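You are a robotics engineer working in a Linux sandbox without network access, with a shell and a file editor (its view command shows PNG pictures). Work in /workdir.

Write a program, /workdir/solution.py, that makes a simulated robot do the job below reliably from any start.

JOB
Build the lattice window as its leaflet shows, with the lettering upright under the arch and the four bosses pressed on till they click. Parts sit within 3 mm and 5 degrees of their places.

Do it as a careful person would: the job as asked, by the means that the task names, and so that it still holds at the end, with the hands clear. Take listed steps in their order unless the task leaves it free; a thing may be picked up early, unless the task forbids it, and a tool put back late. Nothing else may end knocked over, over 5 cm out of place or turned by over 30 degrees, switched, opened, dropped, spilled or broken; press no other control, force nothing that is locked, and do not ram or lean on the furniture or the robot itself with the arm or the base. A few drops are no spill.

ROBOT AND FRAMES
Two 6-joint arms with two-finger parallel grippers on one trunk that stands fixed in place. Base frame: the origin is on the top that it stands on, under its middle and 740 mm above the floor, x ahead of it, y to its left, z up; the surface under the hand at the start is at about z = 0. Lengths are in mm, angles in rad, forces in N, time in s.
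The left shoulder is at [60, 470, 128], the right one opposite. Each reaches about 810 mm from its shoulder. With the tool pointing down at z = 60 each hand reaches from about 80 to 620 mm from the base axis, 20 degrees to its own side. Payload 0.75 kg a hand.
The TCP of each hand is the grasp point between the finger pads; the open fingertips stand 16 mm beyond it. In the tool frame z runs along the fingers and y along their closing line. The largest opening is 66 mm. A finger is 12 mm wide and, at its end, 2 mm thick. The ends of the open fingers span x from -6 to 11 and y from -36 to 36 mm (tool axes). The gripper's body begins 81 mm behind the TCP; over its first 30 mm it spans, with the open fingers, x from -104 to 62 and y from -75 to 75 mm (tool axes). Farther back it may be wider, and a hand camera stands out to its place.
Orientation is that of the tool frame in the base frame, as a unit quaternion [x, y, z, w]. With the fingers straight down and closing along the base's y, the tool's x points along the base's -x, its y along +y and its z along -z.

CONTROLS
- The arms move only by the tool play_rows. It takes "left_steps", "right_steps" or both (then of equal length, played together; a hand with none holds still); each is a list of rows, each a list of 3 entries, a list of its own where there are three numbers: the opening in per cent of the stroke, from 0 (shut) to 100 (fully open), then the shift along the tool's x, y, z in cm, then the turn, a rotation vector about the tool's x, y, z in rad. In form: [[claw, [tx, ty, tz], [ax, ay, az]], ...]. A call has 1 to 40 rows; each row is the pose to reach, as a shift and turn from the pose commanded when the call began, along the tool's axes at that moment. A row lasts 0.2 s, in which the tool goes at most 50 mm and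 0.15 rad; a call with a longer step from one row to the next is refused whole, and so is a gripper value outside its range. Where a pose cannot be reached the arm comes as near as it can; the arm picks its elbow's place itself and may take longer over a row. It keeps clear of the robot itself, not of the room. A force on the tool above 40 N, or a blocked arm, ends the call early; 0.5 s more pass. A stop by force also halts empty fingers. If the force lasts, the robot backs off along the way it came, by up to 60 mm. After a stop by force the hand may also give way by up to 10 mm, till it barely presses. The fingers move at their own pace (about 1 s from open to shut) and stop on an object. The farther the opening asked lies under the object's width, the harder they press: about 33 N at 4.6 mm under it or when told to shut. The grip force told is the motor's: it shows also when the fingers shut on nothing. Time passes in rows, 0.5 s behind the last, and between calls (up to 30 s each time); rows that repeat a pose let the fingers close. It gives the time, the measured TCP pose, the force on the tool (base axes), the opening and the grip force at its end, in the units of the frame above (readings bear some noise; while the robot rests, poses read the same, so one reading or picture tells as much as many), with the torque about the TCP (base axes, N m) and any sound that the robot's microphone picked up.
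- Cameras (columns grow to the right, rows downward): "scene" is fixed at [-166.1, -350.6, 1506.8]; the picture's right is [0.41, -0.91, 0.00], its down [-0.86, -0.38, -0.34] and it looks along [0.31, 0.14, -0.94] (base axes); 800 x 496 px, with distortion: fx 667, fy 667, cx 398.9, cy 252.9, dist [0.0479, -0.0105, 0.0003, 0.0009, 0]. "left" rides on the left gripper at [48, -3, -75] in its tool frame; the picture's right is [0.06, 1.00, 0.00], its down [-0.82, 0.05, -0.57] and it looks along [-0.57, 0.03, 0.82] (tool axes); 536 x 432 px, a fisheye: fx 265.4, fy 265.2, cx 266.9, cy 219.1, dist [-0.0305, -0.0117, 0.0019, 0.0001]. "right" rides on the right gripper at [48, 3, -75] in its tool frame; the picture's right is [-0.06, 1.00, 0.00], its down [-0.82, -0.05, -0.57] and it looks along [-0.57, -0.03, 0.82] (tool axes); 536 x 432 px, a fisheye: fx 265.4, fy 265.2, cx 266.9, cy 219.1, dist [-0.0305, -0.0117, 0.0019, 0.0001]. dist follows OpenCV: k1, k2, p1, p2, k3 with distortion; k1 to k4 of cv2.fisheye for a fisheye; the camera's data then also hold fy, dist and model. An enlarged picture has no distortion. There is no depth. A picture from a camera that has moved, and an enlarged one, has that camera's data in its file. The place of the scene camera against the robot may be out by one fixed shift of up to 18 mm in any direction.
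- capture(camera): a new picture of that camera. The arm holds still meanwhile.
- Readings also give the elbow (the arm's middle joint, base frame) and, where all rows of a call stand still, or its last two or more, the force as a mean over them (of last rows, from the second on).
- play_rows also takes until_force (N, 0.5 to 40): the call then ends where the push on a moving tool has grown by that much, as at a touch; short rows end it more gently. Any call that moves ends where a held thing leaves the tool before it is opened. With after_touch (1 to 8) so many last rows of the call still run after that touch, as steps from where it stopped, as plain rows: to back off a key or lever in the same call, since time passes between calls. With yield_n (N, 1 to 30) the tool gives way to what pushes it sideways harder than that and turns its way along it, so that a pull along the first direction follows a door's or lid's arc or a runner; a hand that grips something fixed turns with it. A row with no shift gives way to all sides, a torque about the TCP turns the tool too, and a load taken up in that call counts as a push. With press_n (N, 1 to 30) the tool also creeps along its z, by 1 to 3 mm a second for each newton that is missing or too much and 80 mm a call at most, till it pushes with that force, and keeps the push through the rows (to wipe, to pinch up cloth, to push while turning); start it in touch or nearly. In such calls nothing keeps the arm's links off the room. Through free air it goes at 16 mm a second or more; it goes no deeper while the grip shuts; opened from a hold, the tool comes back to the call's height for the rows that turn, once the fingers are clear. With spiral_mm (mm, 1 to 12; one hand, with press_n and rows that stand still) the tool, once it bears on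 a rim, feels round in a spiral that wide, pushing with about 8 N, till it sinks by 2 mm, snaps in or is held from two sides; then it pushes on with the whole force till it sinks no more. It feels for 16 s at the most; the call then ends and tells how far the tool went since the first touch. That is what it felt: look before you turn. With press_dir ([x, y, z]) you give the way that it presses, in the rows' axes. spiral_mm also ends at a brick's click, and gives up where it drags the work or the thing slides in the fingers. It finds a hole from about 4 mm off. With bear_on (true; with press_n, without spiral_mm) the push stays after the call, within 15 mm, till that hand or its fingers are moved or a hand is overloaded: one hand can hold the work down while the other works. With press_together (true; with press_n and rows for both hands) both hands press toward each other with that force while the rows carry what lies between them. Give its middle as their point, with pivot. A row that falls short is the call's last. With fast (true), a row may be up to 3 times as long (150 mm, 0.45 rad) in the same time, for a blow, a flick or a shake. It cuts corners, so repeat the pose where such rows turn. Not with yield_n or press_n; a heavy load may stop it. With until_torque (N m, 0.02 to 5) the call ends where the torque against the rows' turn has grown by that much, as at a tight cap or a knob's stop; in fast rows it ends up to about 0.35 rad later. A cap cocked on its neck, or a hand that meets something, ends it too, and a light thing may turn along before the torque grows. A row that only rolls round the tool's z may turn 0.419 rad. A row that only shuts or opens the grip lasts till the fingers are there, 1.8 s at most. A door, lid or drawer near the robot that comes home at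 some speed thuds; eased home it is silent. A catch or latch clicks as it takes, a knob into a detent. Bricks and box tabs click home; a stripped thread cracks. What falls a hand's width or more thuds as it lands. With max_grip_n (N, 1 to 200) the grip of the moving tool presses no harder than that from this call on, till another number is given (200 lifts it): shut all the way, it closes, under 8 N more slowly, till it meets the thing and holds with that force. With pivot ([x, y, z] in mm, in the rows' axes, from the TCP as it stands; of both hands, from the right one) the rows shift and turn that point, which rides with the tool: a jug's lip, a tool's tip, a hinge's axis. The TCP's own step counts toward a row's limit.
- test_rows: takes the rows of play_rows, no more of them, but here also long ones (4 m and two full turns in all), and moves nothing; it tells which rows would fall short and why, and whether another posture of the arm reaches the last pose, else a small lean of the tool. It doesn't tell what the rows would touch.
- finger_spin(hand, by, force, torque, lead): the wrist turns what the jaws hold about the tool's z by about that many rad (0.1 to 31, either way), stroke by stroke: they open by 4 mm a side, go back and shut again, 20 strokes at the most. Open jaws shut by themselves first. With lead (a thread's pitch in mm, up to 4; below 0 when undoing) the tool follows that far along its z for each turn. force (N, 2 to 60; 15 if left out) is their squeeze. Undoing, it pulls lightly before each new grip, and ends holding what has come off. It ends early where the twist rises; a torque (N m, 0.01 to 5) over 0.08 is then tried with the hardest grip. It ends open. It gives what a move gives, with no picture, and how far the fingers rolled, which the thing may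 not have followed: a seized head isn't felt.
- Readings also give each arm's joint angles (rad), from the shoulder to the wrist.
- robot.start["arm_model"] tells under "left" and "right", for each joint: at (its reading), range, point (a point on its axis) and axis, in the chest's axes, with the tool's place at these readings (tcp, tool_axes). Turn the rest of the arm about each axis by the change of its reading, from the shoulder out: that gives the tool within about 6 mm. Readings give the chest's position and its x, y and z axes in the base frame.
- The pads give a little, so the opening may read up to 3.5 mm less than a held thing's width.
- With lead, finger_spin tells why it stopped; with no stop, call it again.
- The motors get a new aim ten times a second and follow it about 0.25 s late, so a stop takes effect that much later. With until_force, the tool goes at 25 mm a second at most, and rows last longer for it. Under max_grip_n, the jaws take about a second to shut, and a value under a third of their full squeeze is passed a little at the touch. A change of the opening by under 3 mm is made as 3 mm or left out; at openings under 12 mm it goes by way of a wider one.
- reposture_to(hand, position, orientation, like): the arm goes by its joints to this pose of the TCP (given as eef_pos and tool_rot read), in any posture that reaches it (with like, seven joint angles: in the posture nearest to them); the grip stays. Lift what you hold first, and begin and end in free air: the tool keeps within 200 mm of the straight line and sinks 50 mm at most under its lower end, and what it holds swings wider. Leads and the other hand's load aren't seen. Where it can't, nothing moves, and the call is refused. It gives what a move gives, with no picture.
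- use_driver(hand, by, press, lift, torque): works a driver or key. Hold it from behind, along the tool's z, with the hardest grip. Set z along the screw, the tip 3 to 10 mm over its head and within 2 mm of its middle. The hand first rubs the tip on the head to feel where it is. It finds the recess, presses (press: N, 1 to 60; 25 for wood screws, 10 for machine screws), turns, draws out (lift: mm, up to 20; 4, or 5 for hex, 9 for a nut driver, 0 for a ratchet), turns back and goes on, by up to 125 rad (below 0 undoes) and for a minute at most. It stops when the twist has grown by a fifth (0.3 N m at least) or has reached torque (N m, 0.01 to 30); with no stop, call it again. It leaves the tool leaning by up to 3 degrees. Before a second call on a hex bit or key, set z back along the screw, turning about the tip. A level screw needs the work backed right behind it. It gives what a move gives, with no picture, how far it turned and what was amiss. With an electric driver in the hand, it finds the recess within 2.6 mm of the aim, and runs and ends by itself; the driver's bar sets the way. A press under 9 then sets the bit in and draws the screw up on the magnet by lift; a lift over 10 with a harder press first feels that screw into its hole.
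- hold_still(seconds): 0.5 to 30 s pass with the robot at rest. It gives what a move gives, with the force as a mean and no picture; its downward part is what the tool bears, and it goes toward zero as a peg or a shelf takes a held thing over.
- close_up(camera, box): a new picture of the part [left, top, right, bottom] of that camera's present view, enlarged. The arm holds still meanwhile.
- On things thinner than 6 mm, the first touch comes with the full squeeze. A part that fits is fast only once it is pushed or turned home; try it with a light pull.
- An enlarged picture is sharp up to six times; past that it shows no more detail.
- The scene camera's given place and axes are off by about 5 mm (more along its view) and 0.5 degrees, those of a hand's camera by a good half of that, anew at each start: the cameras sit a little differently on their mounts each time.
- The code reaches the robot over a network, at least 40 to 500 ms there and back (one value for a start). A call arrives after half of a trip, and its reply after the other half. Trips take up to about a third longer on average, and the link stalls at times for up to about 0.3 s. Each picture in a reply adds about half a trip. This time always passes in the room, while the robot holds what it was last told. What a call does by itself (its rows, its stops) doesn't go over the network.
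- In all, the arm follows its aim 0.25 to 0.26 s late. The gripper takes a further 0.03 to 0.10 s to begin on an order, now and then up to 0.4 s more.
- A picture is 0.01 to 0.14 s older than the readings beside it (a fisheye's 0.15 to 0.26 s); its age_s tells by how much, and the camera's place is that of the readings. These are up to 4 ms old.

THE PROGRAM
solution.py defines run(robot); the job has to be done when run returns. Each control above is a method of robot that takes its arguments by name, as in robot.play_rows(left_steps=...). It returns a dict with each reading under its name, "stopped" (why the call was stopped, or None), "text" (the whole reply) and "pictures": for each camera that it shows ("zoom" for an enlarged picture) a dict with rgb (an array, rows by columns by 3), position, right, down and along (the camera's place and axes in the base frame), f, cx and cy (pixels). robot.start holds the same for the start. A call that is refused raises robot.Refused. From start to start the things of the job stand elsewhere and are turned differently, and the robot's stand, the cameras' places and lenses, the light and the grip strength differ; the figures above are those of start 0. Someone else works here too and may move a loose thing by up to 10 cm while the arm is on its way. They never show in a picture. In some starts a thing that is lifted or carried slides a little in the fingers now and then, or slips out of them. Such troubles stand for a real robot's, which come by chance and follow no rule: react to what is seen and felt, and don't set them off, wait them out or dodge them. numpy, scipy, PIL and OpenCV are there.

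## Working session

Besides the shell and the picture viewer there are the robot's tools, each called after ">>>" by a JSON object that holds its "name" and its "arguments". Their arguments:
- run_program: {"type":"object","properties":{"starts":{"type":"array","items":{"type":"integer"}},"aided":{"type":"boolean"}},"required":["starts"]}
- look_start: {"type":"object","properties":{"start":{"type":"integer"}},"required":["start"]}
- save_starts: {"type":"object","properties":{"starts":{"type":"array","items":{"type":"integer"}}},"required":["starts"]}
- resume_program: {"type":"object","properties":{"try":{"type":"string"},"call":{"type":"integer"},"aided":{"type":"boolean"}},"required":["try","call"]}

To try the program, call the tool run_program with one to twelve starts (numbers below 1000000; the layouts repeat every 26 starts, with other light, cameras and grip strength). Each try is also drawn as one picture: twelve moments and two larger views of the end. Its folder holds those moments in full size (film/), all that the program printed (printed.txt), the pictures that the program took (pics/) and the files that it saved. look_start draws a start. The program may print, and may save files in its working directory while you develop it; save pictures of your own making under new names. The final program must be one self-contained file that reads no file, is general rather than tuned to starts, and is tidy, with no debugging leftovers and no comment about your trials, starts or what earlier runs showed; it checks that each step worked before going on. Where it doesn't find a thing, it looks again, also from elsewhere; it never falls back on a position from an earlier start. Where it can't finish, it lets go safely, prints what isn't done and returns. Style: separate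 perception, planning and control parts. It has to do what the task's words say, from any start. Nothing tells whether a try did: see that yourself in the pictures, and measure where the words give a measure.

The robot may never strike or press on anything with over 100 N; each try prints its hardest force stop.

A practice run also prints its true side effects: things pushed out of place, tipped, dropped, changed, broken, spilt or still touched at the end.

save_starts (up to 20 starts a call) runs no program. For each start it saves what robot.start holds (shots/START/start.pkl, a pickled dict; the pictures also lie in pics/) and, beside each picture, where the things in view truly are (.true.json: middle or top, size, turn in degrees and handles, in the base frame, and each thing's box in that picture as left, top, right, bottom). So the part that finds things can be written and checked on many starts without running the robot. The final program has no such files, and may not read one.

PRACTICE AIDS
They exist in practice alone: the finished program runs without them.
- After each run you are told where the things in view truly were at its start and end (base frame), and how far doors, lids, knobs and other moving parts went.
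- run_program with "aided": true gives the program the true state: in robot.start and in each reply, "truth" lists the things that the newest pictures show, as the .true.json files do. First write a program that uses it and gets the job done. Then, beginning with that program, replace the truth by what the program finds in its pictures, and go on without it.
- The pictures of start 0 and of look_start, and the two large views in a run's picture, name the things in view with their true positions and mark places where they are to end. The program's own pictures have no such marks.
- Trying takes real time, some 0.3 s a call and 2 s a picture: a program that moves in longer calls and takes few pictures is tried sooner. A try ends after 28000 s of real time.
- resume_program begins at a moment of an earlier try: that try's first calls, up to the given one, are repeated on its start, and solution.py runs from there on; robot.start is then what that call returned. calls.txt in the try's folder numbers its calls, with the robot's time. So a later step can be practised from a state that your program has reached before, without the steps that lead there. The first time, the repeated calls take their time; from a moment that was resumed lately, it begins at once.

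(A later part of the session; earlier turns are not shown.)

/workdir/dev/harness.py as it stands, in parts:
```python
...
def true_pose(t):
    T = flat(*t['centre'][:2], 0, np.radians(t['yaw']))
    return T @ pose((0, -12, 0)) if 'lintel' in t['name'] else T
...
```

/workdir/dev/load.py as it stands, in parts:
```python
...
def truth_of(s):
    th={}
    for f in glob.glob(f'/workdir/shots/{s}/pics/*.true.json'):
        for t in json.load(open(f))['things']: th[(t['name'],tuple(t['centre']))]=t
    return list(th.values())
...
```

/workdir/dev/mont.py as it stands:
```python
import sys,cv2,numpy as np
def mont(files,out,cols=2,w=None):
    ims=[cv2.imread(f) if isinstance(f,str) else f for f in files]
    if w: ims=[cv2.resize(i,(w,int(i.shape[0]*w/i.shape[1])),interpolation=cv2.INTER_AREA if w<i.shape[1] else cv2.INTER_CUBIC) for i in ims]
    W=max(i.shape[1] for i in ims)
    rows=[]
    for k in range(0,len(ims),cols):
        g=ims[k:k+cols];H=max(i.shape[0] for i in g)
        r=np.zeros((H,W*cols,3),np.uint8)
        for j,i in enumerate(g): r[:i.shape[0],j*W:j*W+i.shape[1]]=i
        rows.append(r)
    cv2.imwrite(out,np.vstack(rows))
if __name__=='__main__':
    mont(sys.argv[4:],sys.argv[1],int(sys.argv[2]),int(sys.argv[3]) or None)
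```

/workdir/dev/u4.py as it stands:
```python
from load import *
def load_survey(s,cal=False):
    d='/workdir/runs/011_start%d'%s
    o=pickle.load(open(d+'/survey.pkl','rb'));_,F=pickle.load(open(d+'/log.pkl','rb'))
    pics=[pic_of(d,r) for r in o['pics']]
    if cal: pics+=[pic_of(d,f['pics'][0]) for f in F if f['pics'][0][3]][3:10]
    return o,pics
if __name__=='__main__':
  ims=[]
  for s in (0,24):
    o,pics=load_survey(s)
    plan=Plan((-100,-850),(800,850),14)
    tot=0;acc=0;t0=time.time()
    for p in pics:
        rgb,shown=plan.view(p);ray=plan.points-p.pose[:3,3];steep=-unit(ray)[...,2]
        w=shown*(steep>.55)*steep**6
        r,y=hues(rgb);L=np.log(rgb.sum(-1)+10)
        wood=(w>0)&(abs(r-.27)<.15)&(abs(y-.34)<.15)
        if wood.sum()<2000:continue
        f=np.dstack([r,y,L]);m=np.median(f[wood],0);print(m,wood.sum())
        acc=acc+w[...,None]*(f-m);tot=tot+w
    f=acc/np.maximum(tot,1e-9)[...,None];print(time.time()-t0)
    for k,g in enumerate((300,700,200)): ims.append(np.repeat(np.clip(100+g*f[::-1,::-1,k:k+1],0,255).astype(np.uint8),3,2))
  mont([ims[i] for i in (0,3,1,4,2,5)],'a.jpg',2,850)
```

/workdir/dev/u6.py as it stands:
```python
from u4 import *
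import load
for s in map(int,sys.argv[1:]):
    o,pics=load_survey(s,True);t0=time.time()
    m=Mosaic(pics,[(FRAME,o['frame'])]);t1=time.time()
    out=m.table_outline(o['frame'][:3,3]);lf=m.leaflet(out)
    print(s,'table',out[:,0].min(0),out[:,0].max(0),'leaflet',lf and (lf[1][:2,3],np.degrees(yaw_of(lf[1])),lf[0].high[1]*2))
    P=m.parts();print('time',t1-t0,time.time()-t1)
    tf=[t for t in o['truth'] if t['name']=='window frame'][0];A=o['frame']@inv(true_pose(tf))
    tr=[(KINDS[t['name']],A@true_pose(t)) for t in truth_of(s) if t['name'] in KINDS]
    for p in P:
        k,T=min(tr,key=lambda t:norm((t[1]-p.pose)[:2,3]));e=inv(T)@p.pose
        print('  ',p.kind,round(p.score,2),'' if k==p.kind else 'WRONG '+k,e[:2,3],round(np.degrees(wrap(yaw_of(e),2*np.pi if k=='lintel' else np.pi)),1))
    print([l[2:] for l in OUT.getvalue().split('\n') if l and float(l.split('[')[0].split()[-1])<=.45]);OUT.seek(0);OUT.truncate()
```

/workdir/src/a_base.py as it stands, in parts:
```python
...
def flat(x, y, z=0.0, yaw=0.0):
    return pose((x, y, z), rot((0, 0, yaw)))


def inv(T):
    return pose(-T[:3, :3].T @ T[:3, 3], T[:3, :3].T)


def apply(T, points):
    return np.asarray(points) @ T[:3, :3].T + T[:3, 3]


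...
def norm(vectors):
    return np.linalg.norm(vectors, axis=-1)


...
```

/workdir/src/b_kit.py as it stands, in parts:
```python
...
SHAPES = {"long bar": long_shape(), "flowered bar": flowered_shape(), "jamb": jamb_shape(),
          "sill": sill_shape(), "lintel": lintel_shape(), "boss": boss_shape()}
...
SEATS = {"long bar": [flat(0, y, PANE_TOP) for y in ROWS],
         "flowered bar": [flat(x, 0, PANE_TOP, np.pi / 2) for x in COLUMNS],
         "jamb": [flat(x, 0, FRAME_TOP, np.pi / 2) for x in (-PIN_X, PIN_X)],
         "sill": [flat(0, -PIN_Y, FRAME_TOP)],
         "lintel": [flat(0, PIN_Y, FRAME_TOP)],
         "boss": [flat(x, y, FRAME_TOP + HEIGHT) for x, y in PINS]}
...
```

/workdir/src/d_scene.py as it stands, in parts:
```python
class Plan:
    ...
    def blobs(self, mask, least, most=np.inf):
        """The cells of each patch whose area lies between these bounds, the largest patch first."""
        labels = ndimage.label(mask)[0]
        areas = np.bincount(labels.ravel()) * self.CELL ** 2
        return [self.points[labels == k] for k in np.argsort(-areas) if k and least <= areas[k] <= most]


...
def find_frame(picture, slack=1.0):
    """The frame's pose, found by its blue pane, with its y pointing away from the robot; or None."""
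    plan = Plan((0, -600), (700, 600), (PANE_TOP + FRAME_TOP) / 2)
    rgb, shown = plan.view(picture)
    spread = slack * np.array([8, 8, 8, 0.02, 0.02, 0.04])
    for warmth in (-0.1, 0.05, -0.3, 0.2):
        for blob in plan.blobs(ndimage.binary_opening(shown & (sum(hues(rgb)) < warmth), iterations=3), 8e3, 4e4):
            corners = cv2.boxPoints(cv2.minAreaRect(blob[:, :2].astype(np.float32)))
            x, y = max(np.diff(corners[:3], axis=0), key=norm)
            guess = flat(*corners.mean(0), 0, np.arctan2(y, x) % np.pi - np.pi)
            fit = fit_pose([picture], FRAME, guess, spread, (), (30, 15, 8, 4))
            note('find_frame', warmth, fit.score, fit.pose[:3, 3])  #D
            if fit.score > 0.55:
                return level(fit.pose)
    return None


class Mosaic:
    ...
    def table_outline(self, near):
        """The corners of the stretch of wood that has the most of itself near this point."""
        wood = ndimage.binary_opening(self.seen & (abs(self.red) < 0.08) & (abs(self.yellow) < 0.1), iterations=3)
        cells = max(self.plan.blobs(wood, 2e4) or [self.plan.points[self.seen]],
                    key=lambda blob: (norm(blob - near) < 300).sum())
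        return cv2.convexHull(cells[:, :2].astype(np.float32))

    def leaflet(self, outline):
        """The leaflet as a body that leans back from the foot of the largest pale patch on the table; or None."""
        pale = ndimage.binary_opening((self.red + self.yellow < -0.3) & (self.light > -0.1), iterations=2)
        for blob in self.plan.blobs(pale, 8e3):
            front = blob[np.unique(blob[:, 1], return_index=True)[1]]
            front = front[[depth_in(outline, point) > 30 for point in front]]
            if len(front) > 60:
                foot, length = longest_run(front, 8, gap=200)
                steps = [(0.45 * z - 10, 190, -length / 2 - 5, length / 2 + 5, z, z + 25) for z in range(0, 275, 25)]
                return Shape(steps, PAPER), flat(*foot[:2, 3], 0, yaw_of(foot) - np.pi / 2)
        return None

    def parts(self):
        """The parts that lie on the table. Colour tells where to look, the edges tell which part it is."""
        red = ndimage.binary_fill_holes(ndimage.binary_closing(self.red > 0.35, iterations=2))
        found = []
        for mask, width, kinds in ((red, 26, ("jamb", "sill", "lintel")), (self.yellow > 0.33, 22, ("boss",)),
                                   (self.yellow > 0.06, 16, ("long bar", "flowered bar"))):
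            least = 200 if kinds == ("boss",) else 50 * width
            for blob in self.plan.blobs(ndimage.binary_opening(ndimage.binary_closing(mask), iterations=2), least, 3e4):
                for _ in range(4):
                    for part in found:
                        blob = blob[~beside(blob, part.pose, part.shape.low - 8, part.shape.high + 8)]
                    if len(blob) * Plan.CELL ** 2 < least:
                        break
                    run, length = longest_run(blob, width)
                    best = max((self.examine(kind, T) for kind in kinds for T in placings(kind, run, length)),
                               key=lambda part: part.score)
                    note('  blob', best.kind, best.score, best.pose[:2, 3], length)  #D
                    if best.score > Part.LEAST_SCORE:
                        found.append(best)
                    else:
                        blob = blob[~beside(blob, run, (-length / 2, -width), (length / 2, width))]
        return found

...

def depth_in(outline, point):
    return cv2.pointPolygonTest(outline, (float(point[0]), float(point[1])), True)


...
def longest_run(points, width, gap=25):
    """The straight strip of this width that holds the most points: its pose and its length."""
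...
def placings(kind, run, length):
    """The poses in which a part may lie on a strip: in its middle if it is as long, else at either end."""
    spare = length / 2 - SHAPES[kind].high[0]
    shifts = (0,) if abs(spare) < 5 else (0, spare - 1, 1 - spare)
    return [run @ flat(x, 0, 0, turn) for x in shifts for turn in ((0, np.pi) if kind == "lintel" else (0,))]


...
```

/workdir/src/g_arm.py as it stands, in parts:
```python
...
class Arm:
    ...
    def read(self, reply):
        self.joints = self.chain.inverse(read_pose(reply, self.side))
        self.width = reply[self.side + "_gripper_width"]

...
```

View /workdir/dev/a.jpg

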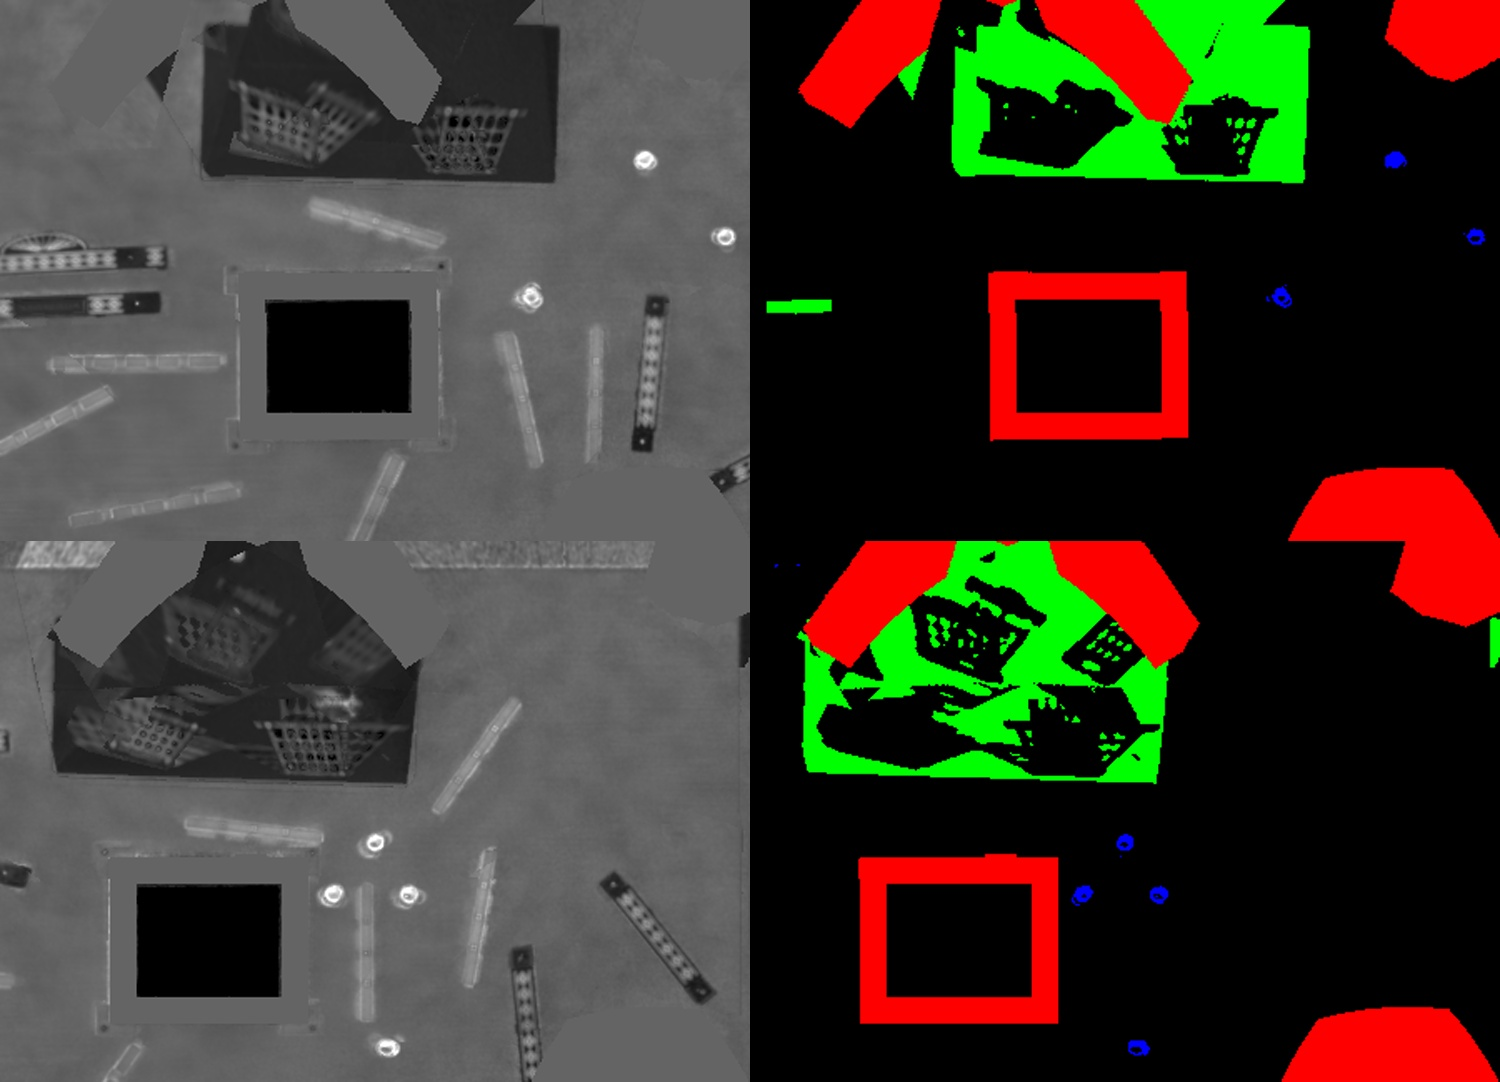

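```bash
cd /workdir; python3 - <<'E'
p='src/d_scene.py';s=open(p).read()
s=s.replace('''pale = ndimage.binary_opening((self.red + self.yellow < -0.3) & (self.light > -0.1), iterations=2)''','''pale = ndimage.binary_closing((self.red + self.yellow < -0.25) & (self.light > -0.1), iterations=4)''')
s=s.replace('''        for blob in self.plan.blobs(pale, 8e3):
            front = blob[np.unique(blob[:, 1], return_index=True)[1]]
            front = front[[depth_in(outline, point) > 30 for point in front]]
            if len(front) > 60:
                foot, length = longest_run(front, 8, gap=200)
''','''        for blob in self.plan.blobs(pale & (outline.depth(self.plan.points) > 20), 8e3):
            foot, length = longest_run(blob[np.unique(blob[:, 1], return_index=True)[1]], 10, gap=200)
            if length > 200:
''')
s=s.replace('''        """The corners of the stretch of wood that has the most of itself near this point."""''','''        """The outline of the stretch of wood that has the most of itself near this point."""''')
s=s.replace('''return cv2.convexHull(cells[:, :2].astype(np.float32))''','''return Outline(cells)''')
s=s.replace('''def depth_in(outline, point):
    return cv2.pointPolygonTest(outline, (float(point[0]), float(point[1])), True)
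''','''class Outline:
    """The smallest rectangle round points on the table."""

    def __init__(self, points):
        middle, size, degrees = cv2.minAreaRect(points[:, :2].astype(np.float32))
        self.pose, self.half = flat(*middle, 0, np.radians(degrees)), np.array(size) / 2

    def depth(self, points):
        return (self.half - abs(apply(inv(self.pose), points)[..., :2])).min(-1)
''')
s=s.replace('''    def parts(self):''','''    def parts(self, outline):''')
s=s.replace('''        found = []
        for mask, width, kinds in ((red, 26, ("jamb", "sill", "lintel")), (self.yellow > 0.33, 22, ("boss",)),
                                   (self.yellow > 0.06, 16, ("long bar", "flowered bar"))):
            least = 200 if kinds == ("boss",) else 50 * width
            for blob in self.plan.blobs(ndimage.binary_opening(ndimage.binary_closing(mask), iterations=2), least, 3e4):
''','''        brass, pine = ndimage.gaussian_filter(self.yellow, 2) > 0.23, ndimage.gaussian_filter(self.yellow, 1) > 0.06
        on_table, found = outline.depth(self.plan.points) > 0, []
        for mask, width, least, kinds in ((red, 26, 1300, ("jamb", "sill", "lintel")), (brass, 24, 150, ("boss",)),
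                                          (pine, 16, 800, ("long bar", "flowered bar"))):
            for blob in self.plan.blobs(ndimage.binary_opening(mask & on_table, iterations=2), least):
''')
s=s.replace("if fit.score > 0.55:","if fit.score > 0.42:")
s=s.replace("shifts = (0,) if abs(spare) < 5 else","shifts = (0,) if abs(spare) < 4 else")
open(p,'w').write(s)
E
cd dev; sed -i 's/print(s,.table.,out\[:,0\].min(0),out\[:,0\].max(0),/print(s,"table",out.pose[:2,3],out.half,/; s/P=m.parts();/m=Mosaic(pics,[(FRAME,o["frame"]),lf]);P=m.parts(out);/' u6.py; python3 u6.py 0 2 11 24 | sed 's/np.float..//g' | awk '/^  /{printf "%s;",$0;next}{print}' | tr -s ' '
```

```text
0 table [ 352.23 -103.8 ] [416.88 661.14] leaflet (array([ 536.16, -155.48]), (-1.0000000000000013), (428.1108606397444))
time 3.4456868171691895 11.349233627319336
 lintel 0.76 [ 0.02 -0.38] 0.2; sill 0.76 [-0.22 0.42] -0.3; jamb 0.74 [2.76 0.05] -0.0; jamb 0.7 [2.63 3.19] -0.3; boss 0.82 [0.63 2.29] -19.6; boss 0.81 [3.87 3.62] -10.6; boss 0.8 [-1.87 -1.7 ] -54.6; boss 0.8 [2.42 2.87] -55.6; long bar 0.67 [ 0.02 -0.06] -0.2; flowered bar 0.7 [-0.85 0.56] -0.4; long bar 0.75 [-0.02 0.1 ] 0.0; flowered bar 0.74 [1.67 0.26] -0.3; long bar 0.68 [-0.01 -0.1 ] 0.5; flowered bar 0.73 [2.44 0.42] -0.1; flowered bar 0.76 [-0.22 0.19] 0.4;[]
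2 table [298.12 58.65] [660. 415.] leaflet (array([474.32, 119.32]), (-7.999999999999997), (430.85859505793746))
time 3.5737133026123047 12.75394058227539
 lintel 0.6 [ 0.44 -1.41] -0.2; jamb 0.78 [-0.73 -0.09] -0.2; jamb 0.76 [-0.17 -0.95] -0.3; sill 0.69 [ 0.68 -1.6 ] 0.2; boss 0.8 [ 0.01 -0.56] 64.1; boss 0.84 [-0.99 -0.91] 1.1; boss 0.82 [ 0.19 -1.24] -22.9; boss 0.83 [ 0.55 -0.67] 79.1; long bar 0.67 [ 0.35 -1.42] -0.3; flowered bar 0.73 [-0.42 0.15] 0.6; long bar 0.62 [-0.06 -0.28] 0.3; flowered bar 0.76 [-0.75 0.25] -0.2; flowered bar 0.7 [-0.81 0.31] -0.2; flowered bar 0.74 [0.66 0.52] 0.5; long bar 0.63 [-0.17 0.78] 0.0;[' blob long bar 0.10 [646.73 267.8 ] 46.00', ' blob long bar 0.04 [516.22 339.29] 44.00']
11 table [352.84 103.23] [415.87 661.95] leaflet (array([568.07, 97.02]), (0.0), (428.0))
time 3.467430830001831 11.24962854385376
 lintel 0.67 [-0.53 0.22] 0.1; sill 0.68 [-0.73 -0.22] -0.1; jamb 0.72 [-1.64 -1.44] 0.2; jamb 0.75 [-0.65 -1.16] 0.0; boss 0.77 [0.12 0.29] 42.8; boss 0.71 [0.86 0.1 ] 38.8; boss 0.68 [1.74 0.43] 5.8; boss 0.69 [-0.56 -1.06] 3.8; long bar 0.69 [ 0.72 -0.67] 0.2; flowered bar 0.63 [0.31 0.38] -0.2; flowered bar 0.68 [ 1.01 -0.12] -1.0; long bar 0.63 [-0.17 -0.39] -0.0; flowered bar 0.71 [-0.38 -0.03] 0.0; flowered bar 0.78 [ 2.74 -0.94] -0.0; long bar 0.57 [-0.91 0.28] 0.7;[]
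24 table [300.88 57.67] [415.63 659.2 ] leaflet (array([466.07, 22.13]), (-2.0000000000000027), (428.2339586478171))
time 3.4807653427124023 12.255656957626343
 lintel 0.67 [-0.53 -0.63] 0.4; sill 0.68 [ 0.17 -1.24] -0.2; jamb 0.85 [ 0.52 -1.35] -0.3; jamb 0.86 [ 0.45 -0.07] -0.4; boss 0.72 [-0.22 0.64] -43.0; boss 0.85 [ 1.34 -0.11] -44.0; boss 0.8 [ 0.59 -0.09] 66.0; boss 0.83 [-1.66 0.64] 36.0; flowered bar 0.71 [ 0.75 -0.38] -0.3; long bar 0.69 [-0.03 -0.52] 0.1; flowered bar 0.81 [ 1. -0.19] -0.4; flowered bar 0.82 [0.89 0.06] -0.1; long bar 0.67 [0.09 0.77] 0.0; flowered bar 0.86 [1.06 0.61] -0.5; long bar 0.51 [14.22 0.49] -0.6;[' blob long bar 0.29 [688.82 704.27] 58.00']
```

```bash
cd /workdir; grep -E "press|TEXT|before|after" runs/010*/notes.txt | cut -c1-220 | head -40; cd dev; cat > u9.py <<'E'
from load import *
R=[]
for s in range(26):
    tr=truth_of(s);fr=true_pose([t for t in tr if t['name']=='window frame'][0])
    for t in tr:
        if t['name']=='corner boss':
            for k in ('lintel','sill'):
                p=apply(inv(fr@SEATS[k][0]),np.array(t['centre'],float))[:2];h=SHAPES[k].hull[:,:2]
                d=norm(np.maximum(np.maximum(h[:,:,0]-p,p-h[:,:,1]),0)).min()-11
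                if d<25:R.append((round(d),s,k))
print(sorted(R))
E
python3 u9.py
```

```text
428  before 0.68 [-0.7 -0.1 2.5 0.2 -1.5 -0. ]
431   press [ 0.4 -0.9 2.8] [0.7, 2.6, 4.7]
432   press [ 0.9 -0.3 1.5] [2.2, 4.0, 11.7]
433   press [ 1. -0.1 1.4] [1.7, 4.8, 16.7]
434    TEXT heard: snap
434   press [1.1 0.1 0.5] [0.1, 1.9, 17.7]
435   press [1.1 0.1 0.5] [0.5, 0.2, 22.2]
436   press [1. 0.1 0.5] [-0.6, -1.3, 29.7]
437   press [1.1 0.1 0.5] [-2.6, -2.2, 33.9]
441  after 0.73 [-0.4 0.3 1.3 -0.5 -1.4 -0. ]
468  before 0.76 [-0.2 -0.1 2.5 -1.5 -0.2 -0. ]
474    TEXT heard: snap
474   press_n [0. 0.8 0.1] [-4.2, -3.9, 31.4] ['stopped', 'text', 'time', 'left_eef_pos', 'left_tool_rot', 'left_contact_force', 'left_mean force', 'left_torque', 'left_gripper_width', 'left_gripper_force', 'left_joint a
477   after up [ 0.2 9.6 -2.4 0.9 3.6 2.1]
478   after down [ 1.1 15.6 5.9 0.6 -1.7 1.2]
480  after 0.76 [ 0.1 -0.1 1.4 -0.7 -0.1 0. ]Traceback (most recent call last):
  File "/workdir/dev/u9.py", line 4, in <module>
    tr=truth_of(s);fr=true_pose([t for t in tr if t['name']=='window frame'][0])
                                ~~~~~~~~~~~~~~~~~~~~~~~~~~~~~~~~~~~~~~~~~~~~^^^
IndexError: list index out of range
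```

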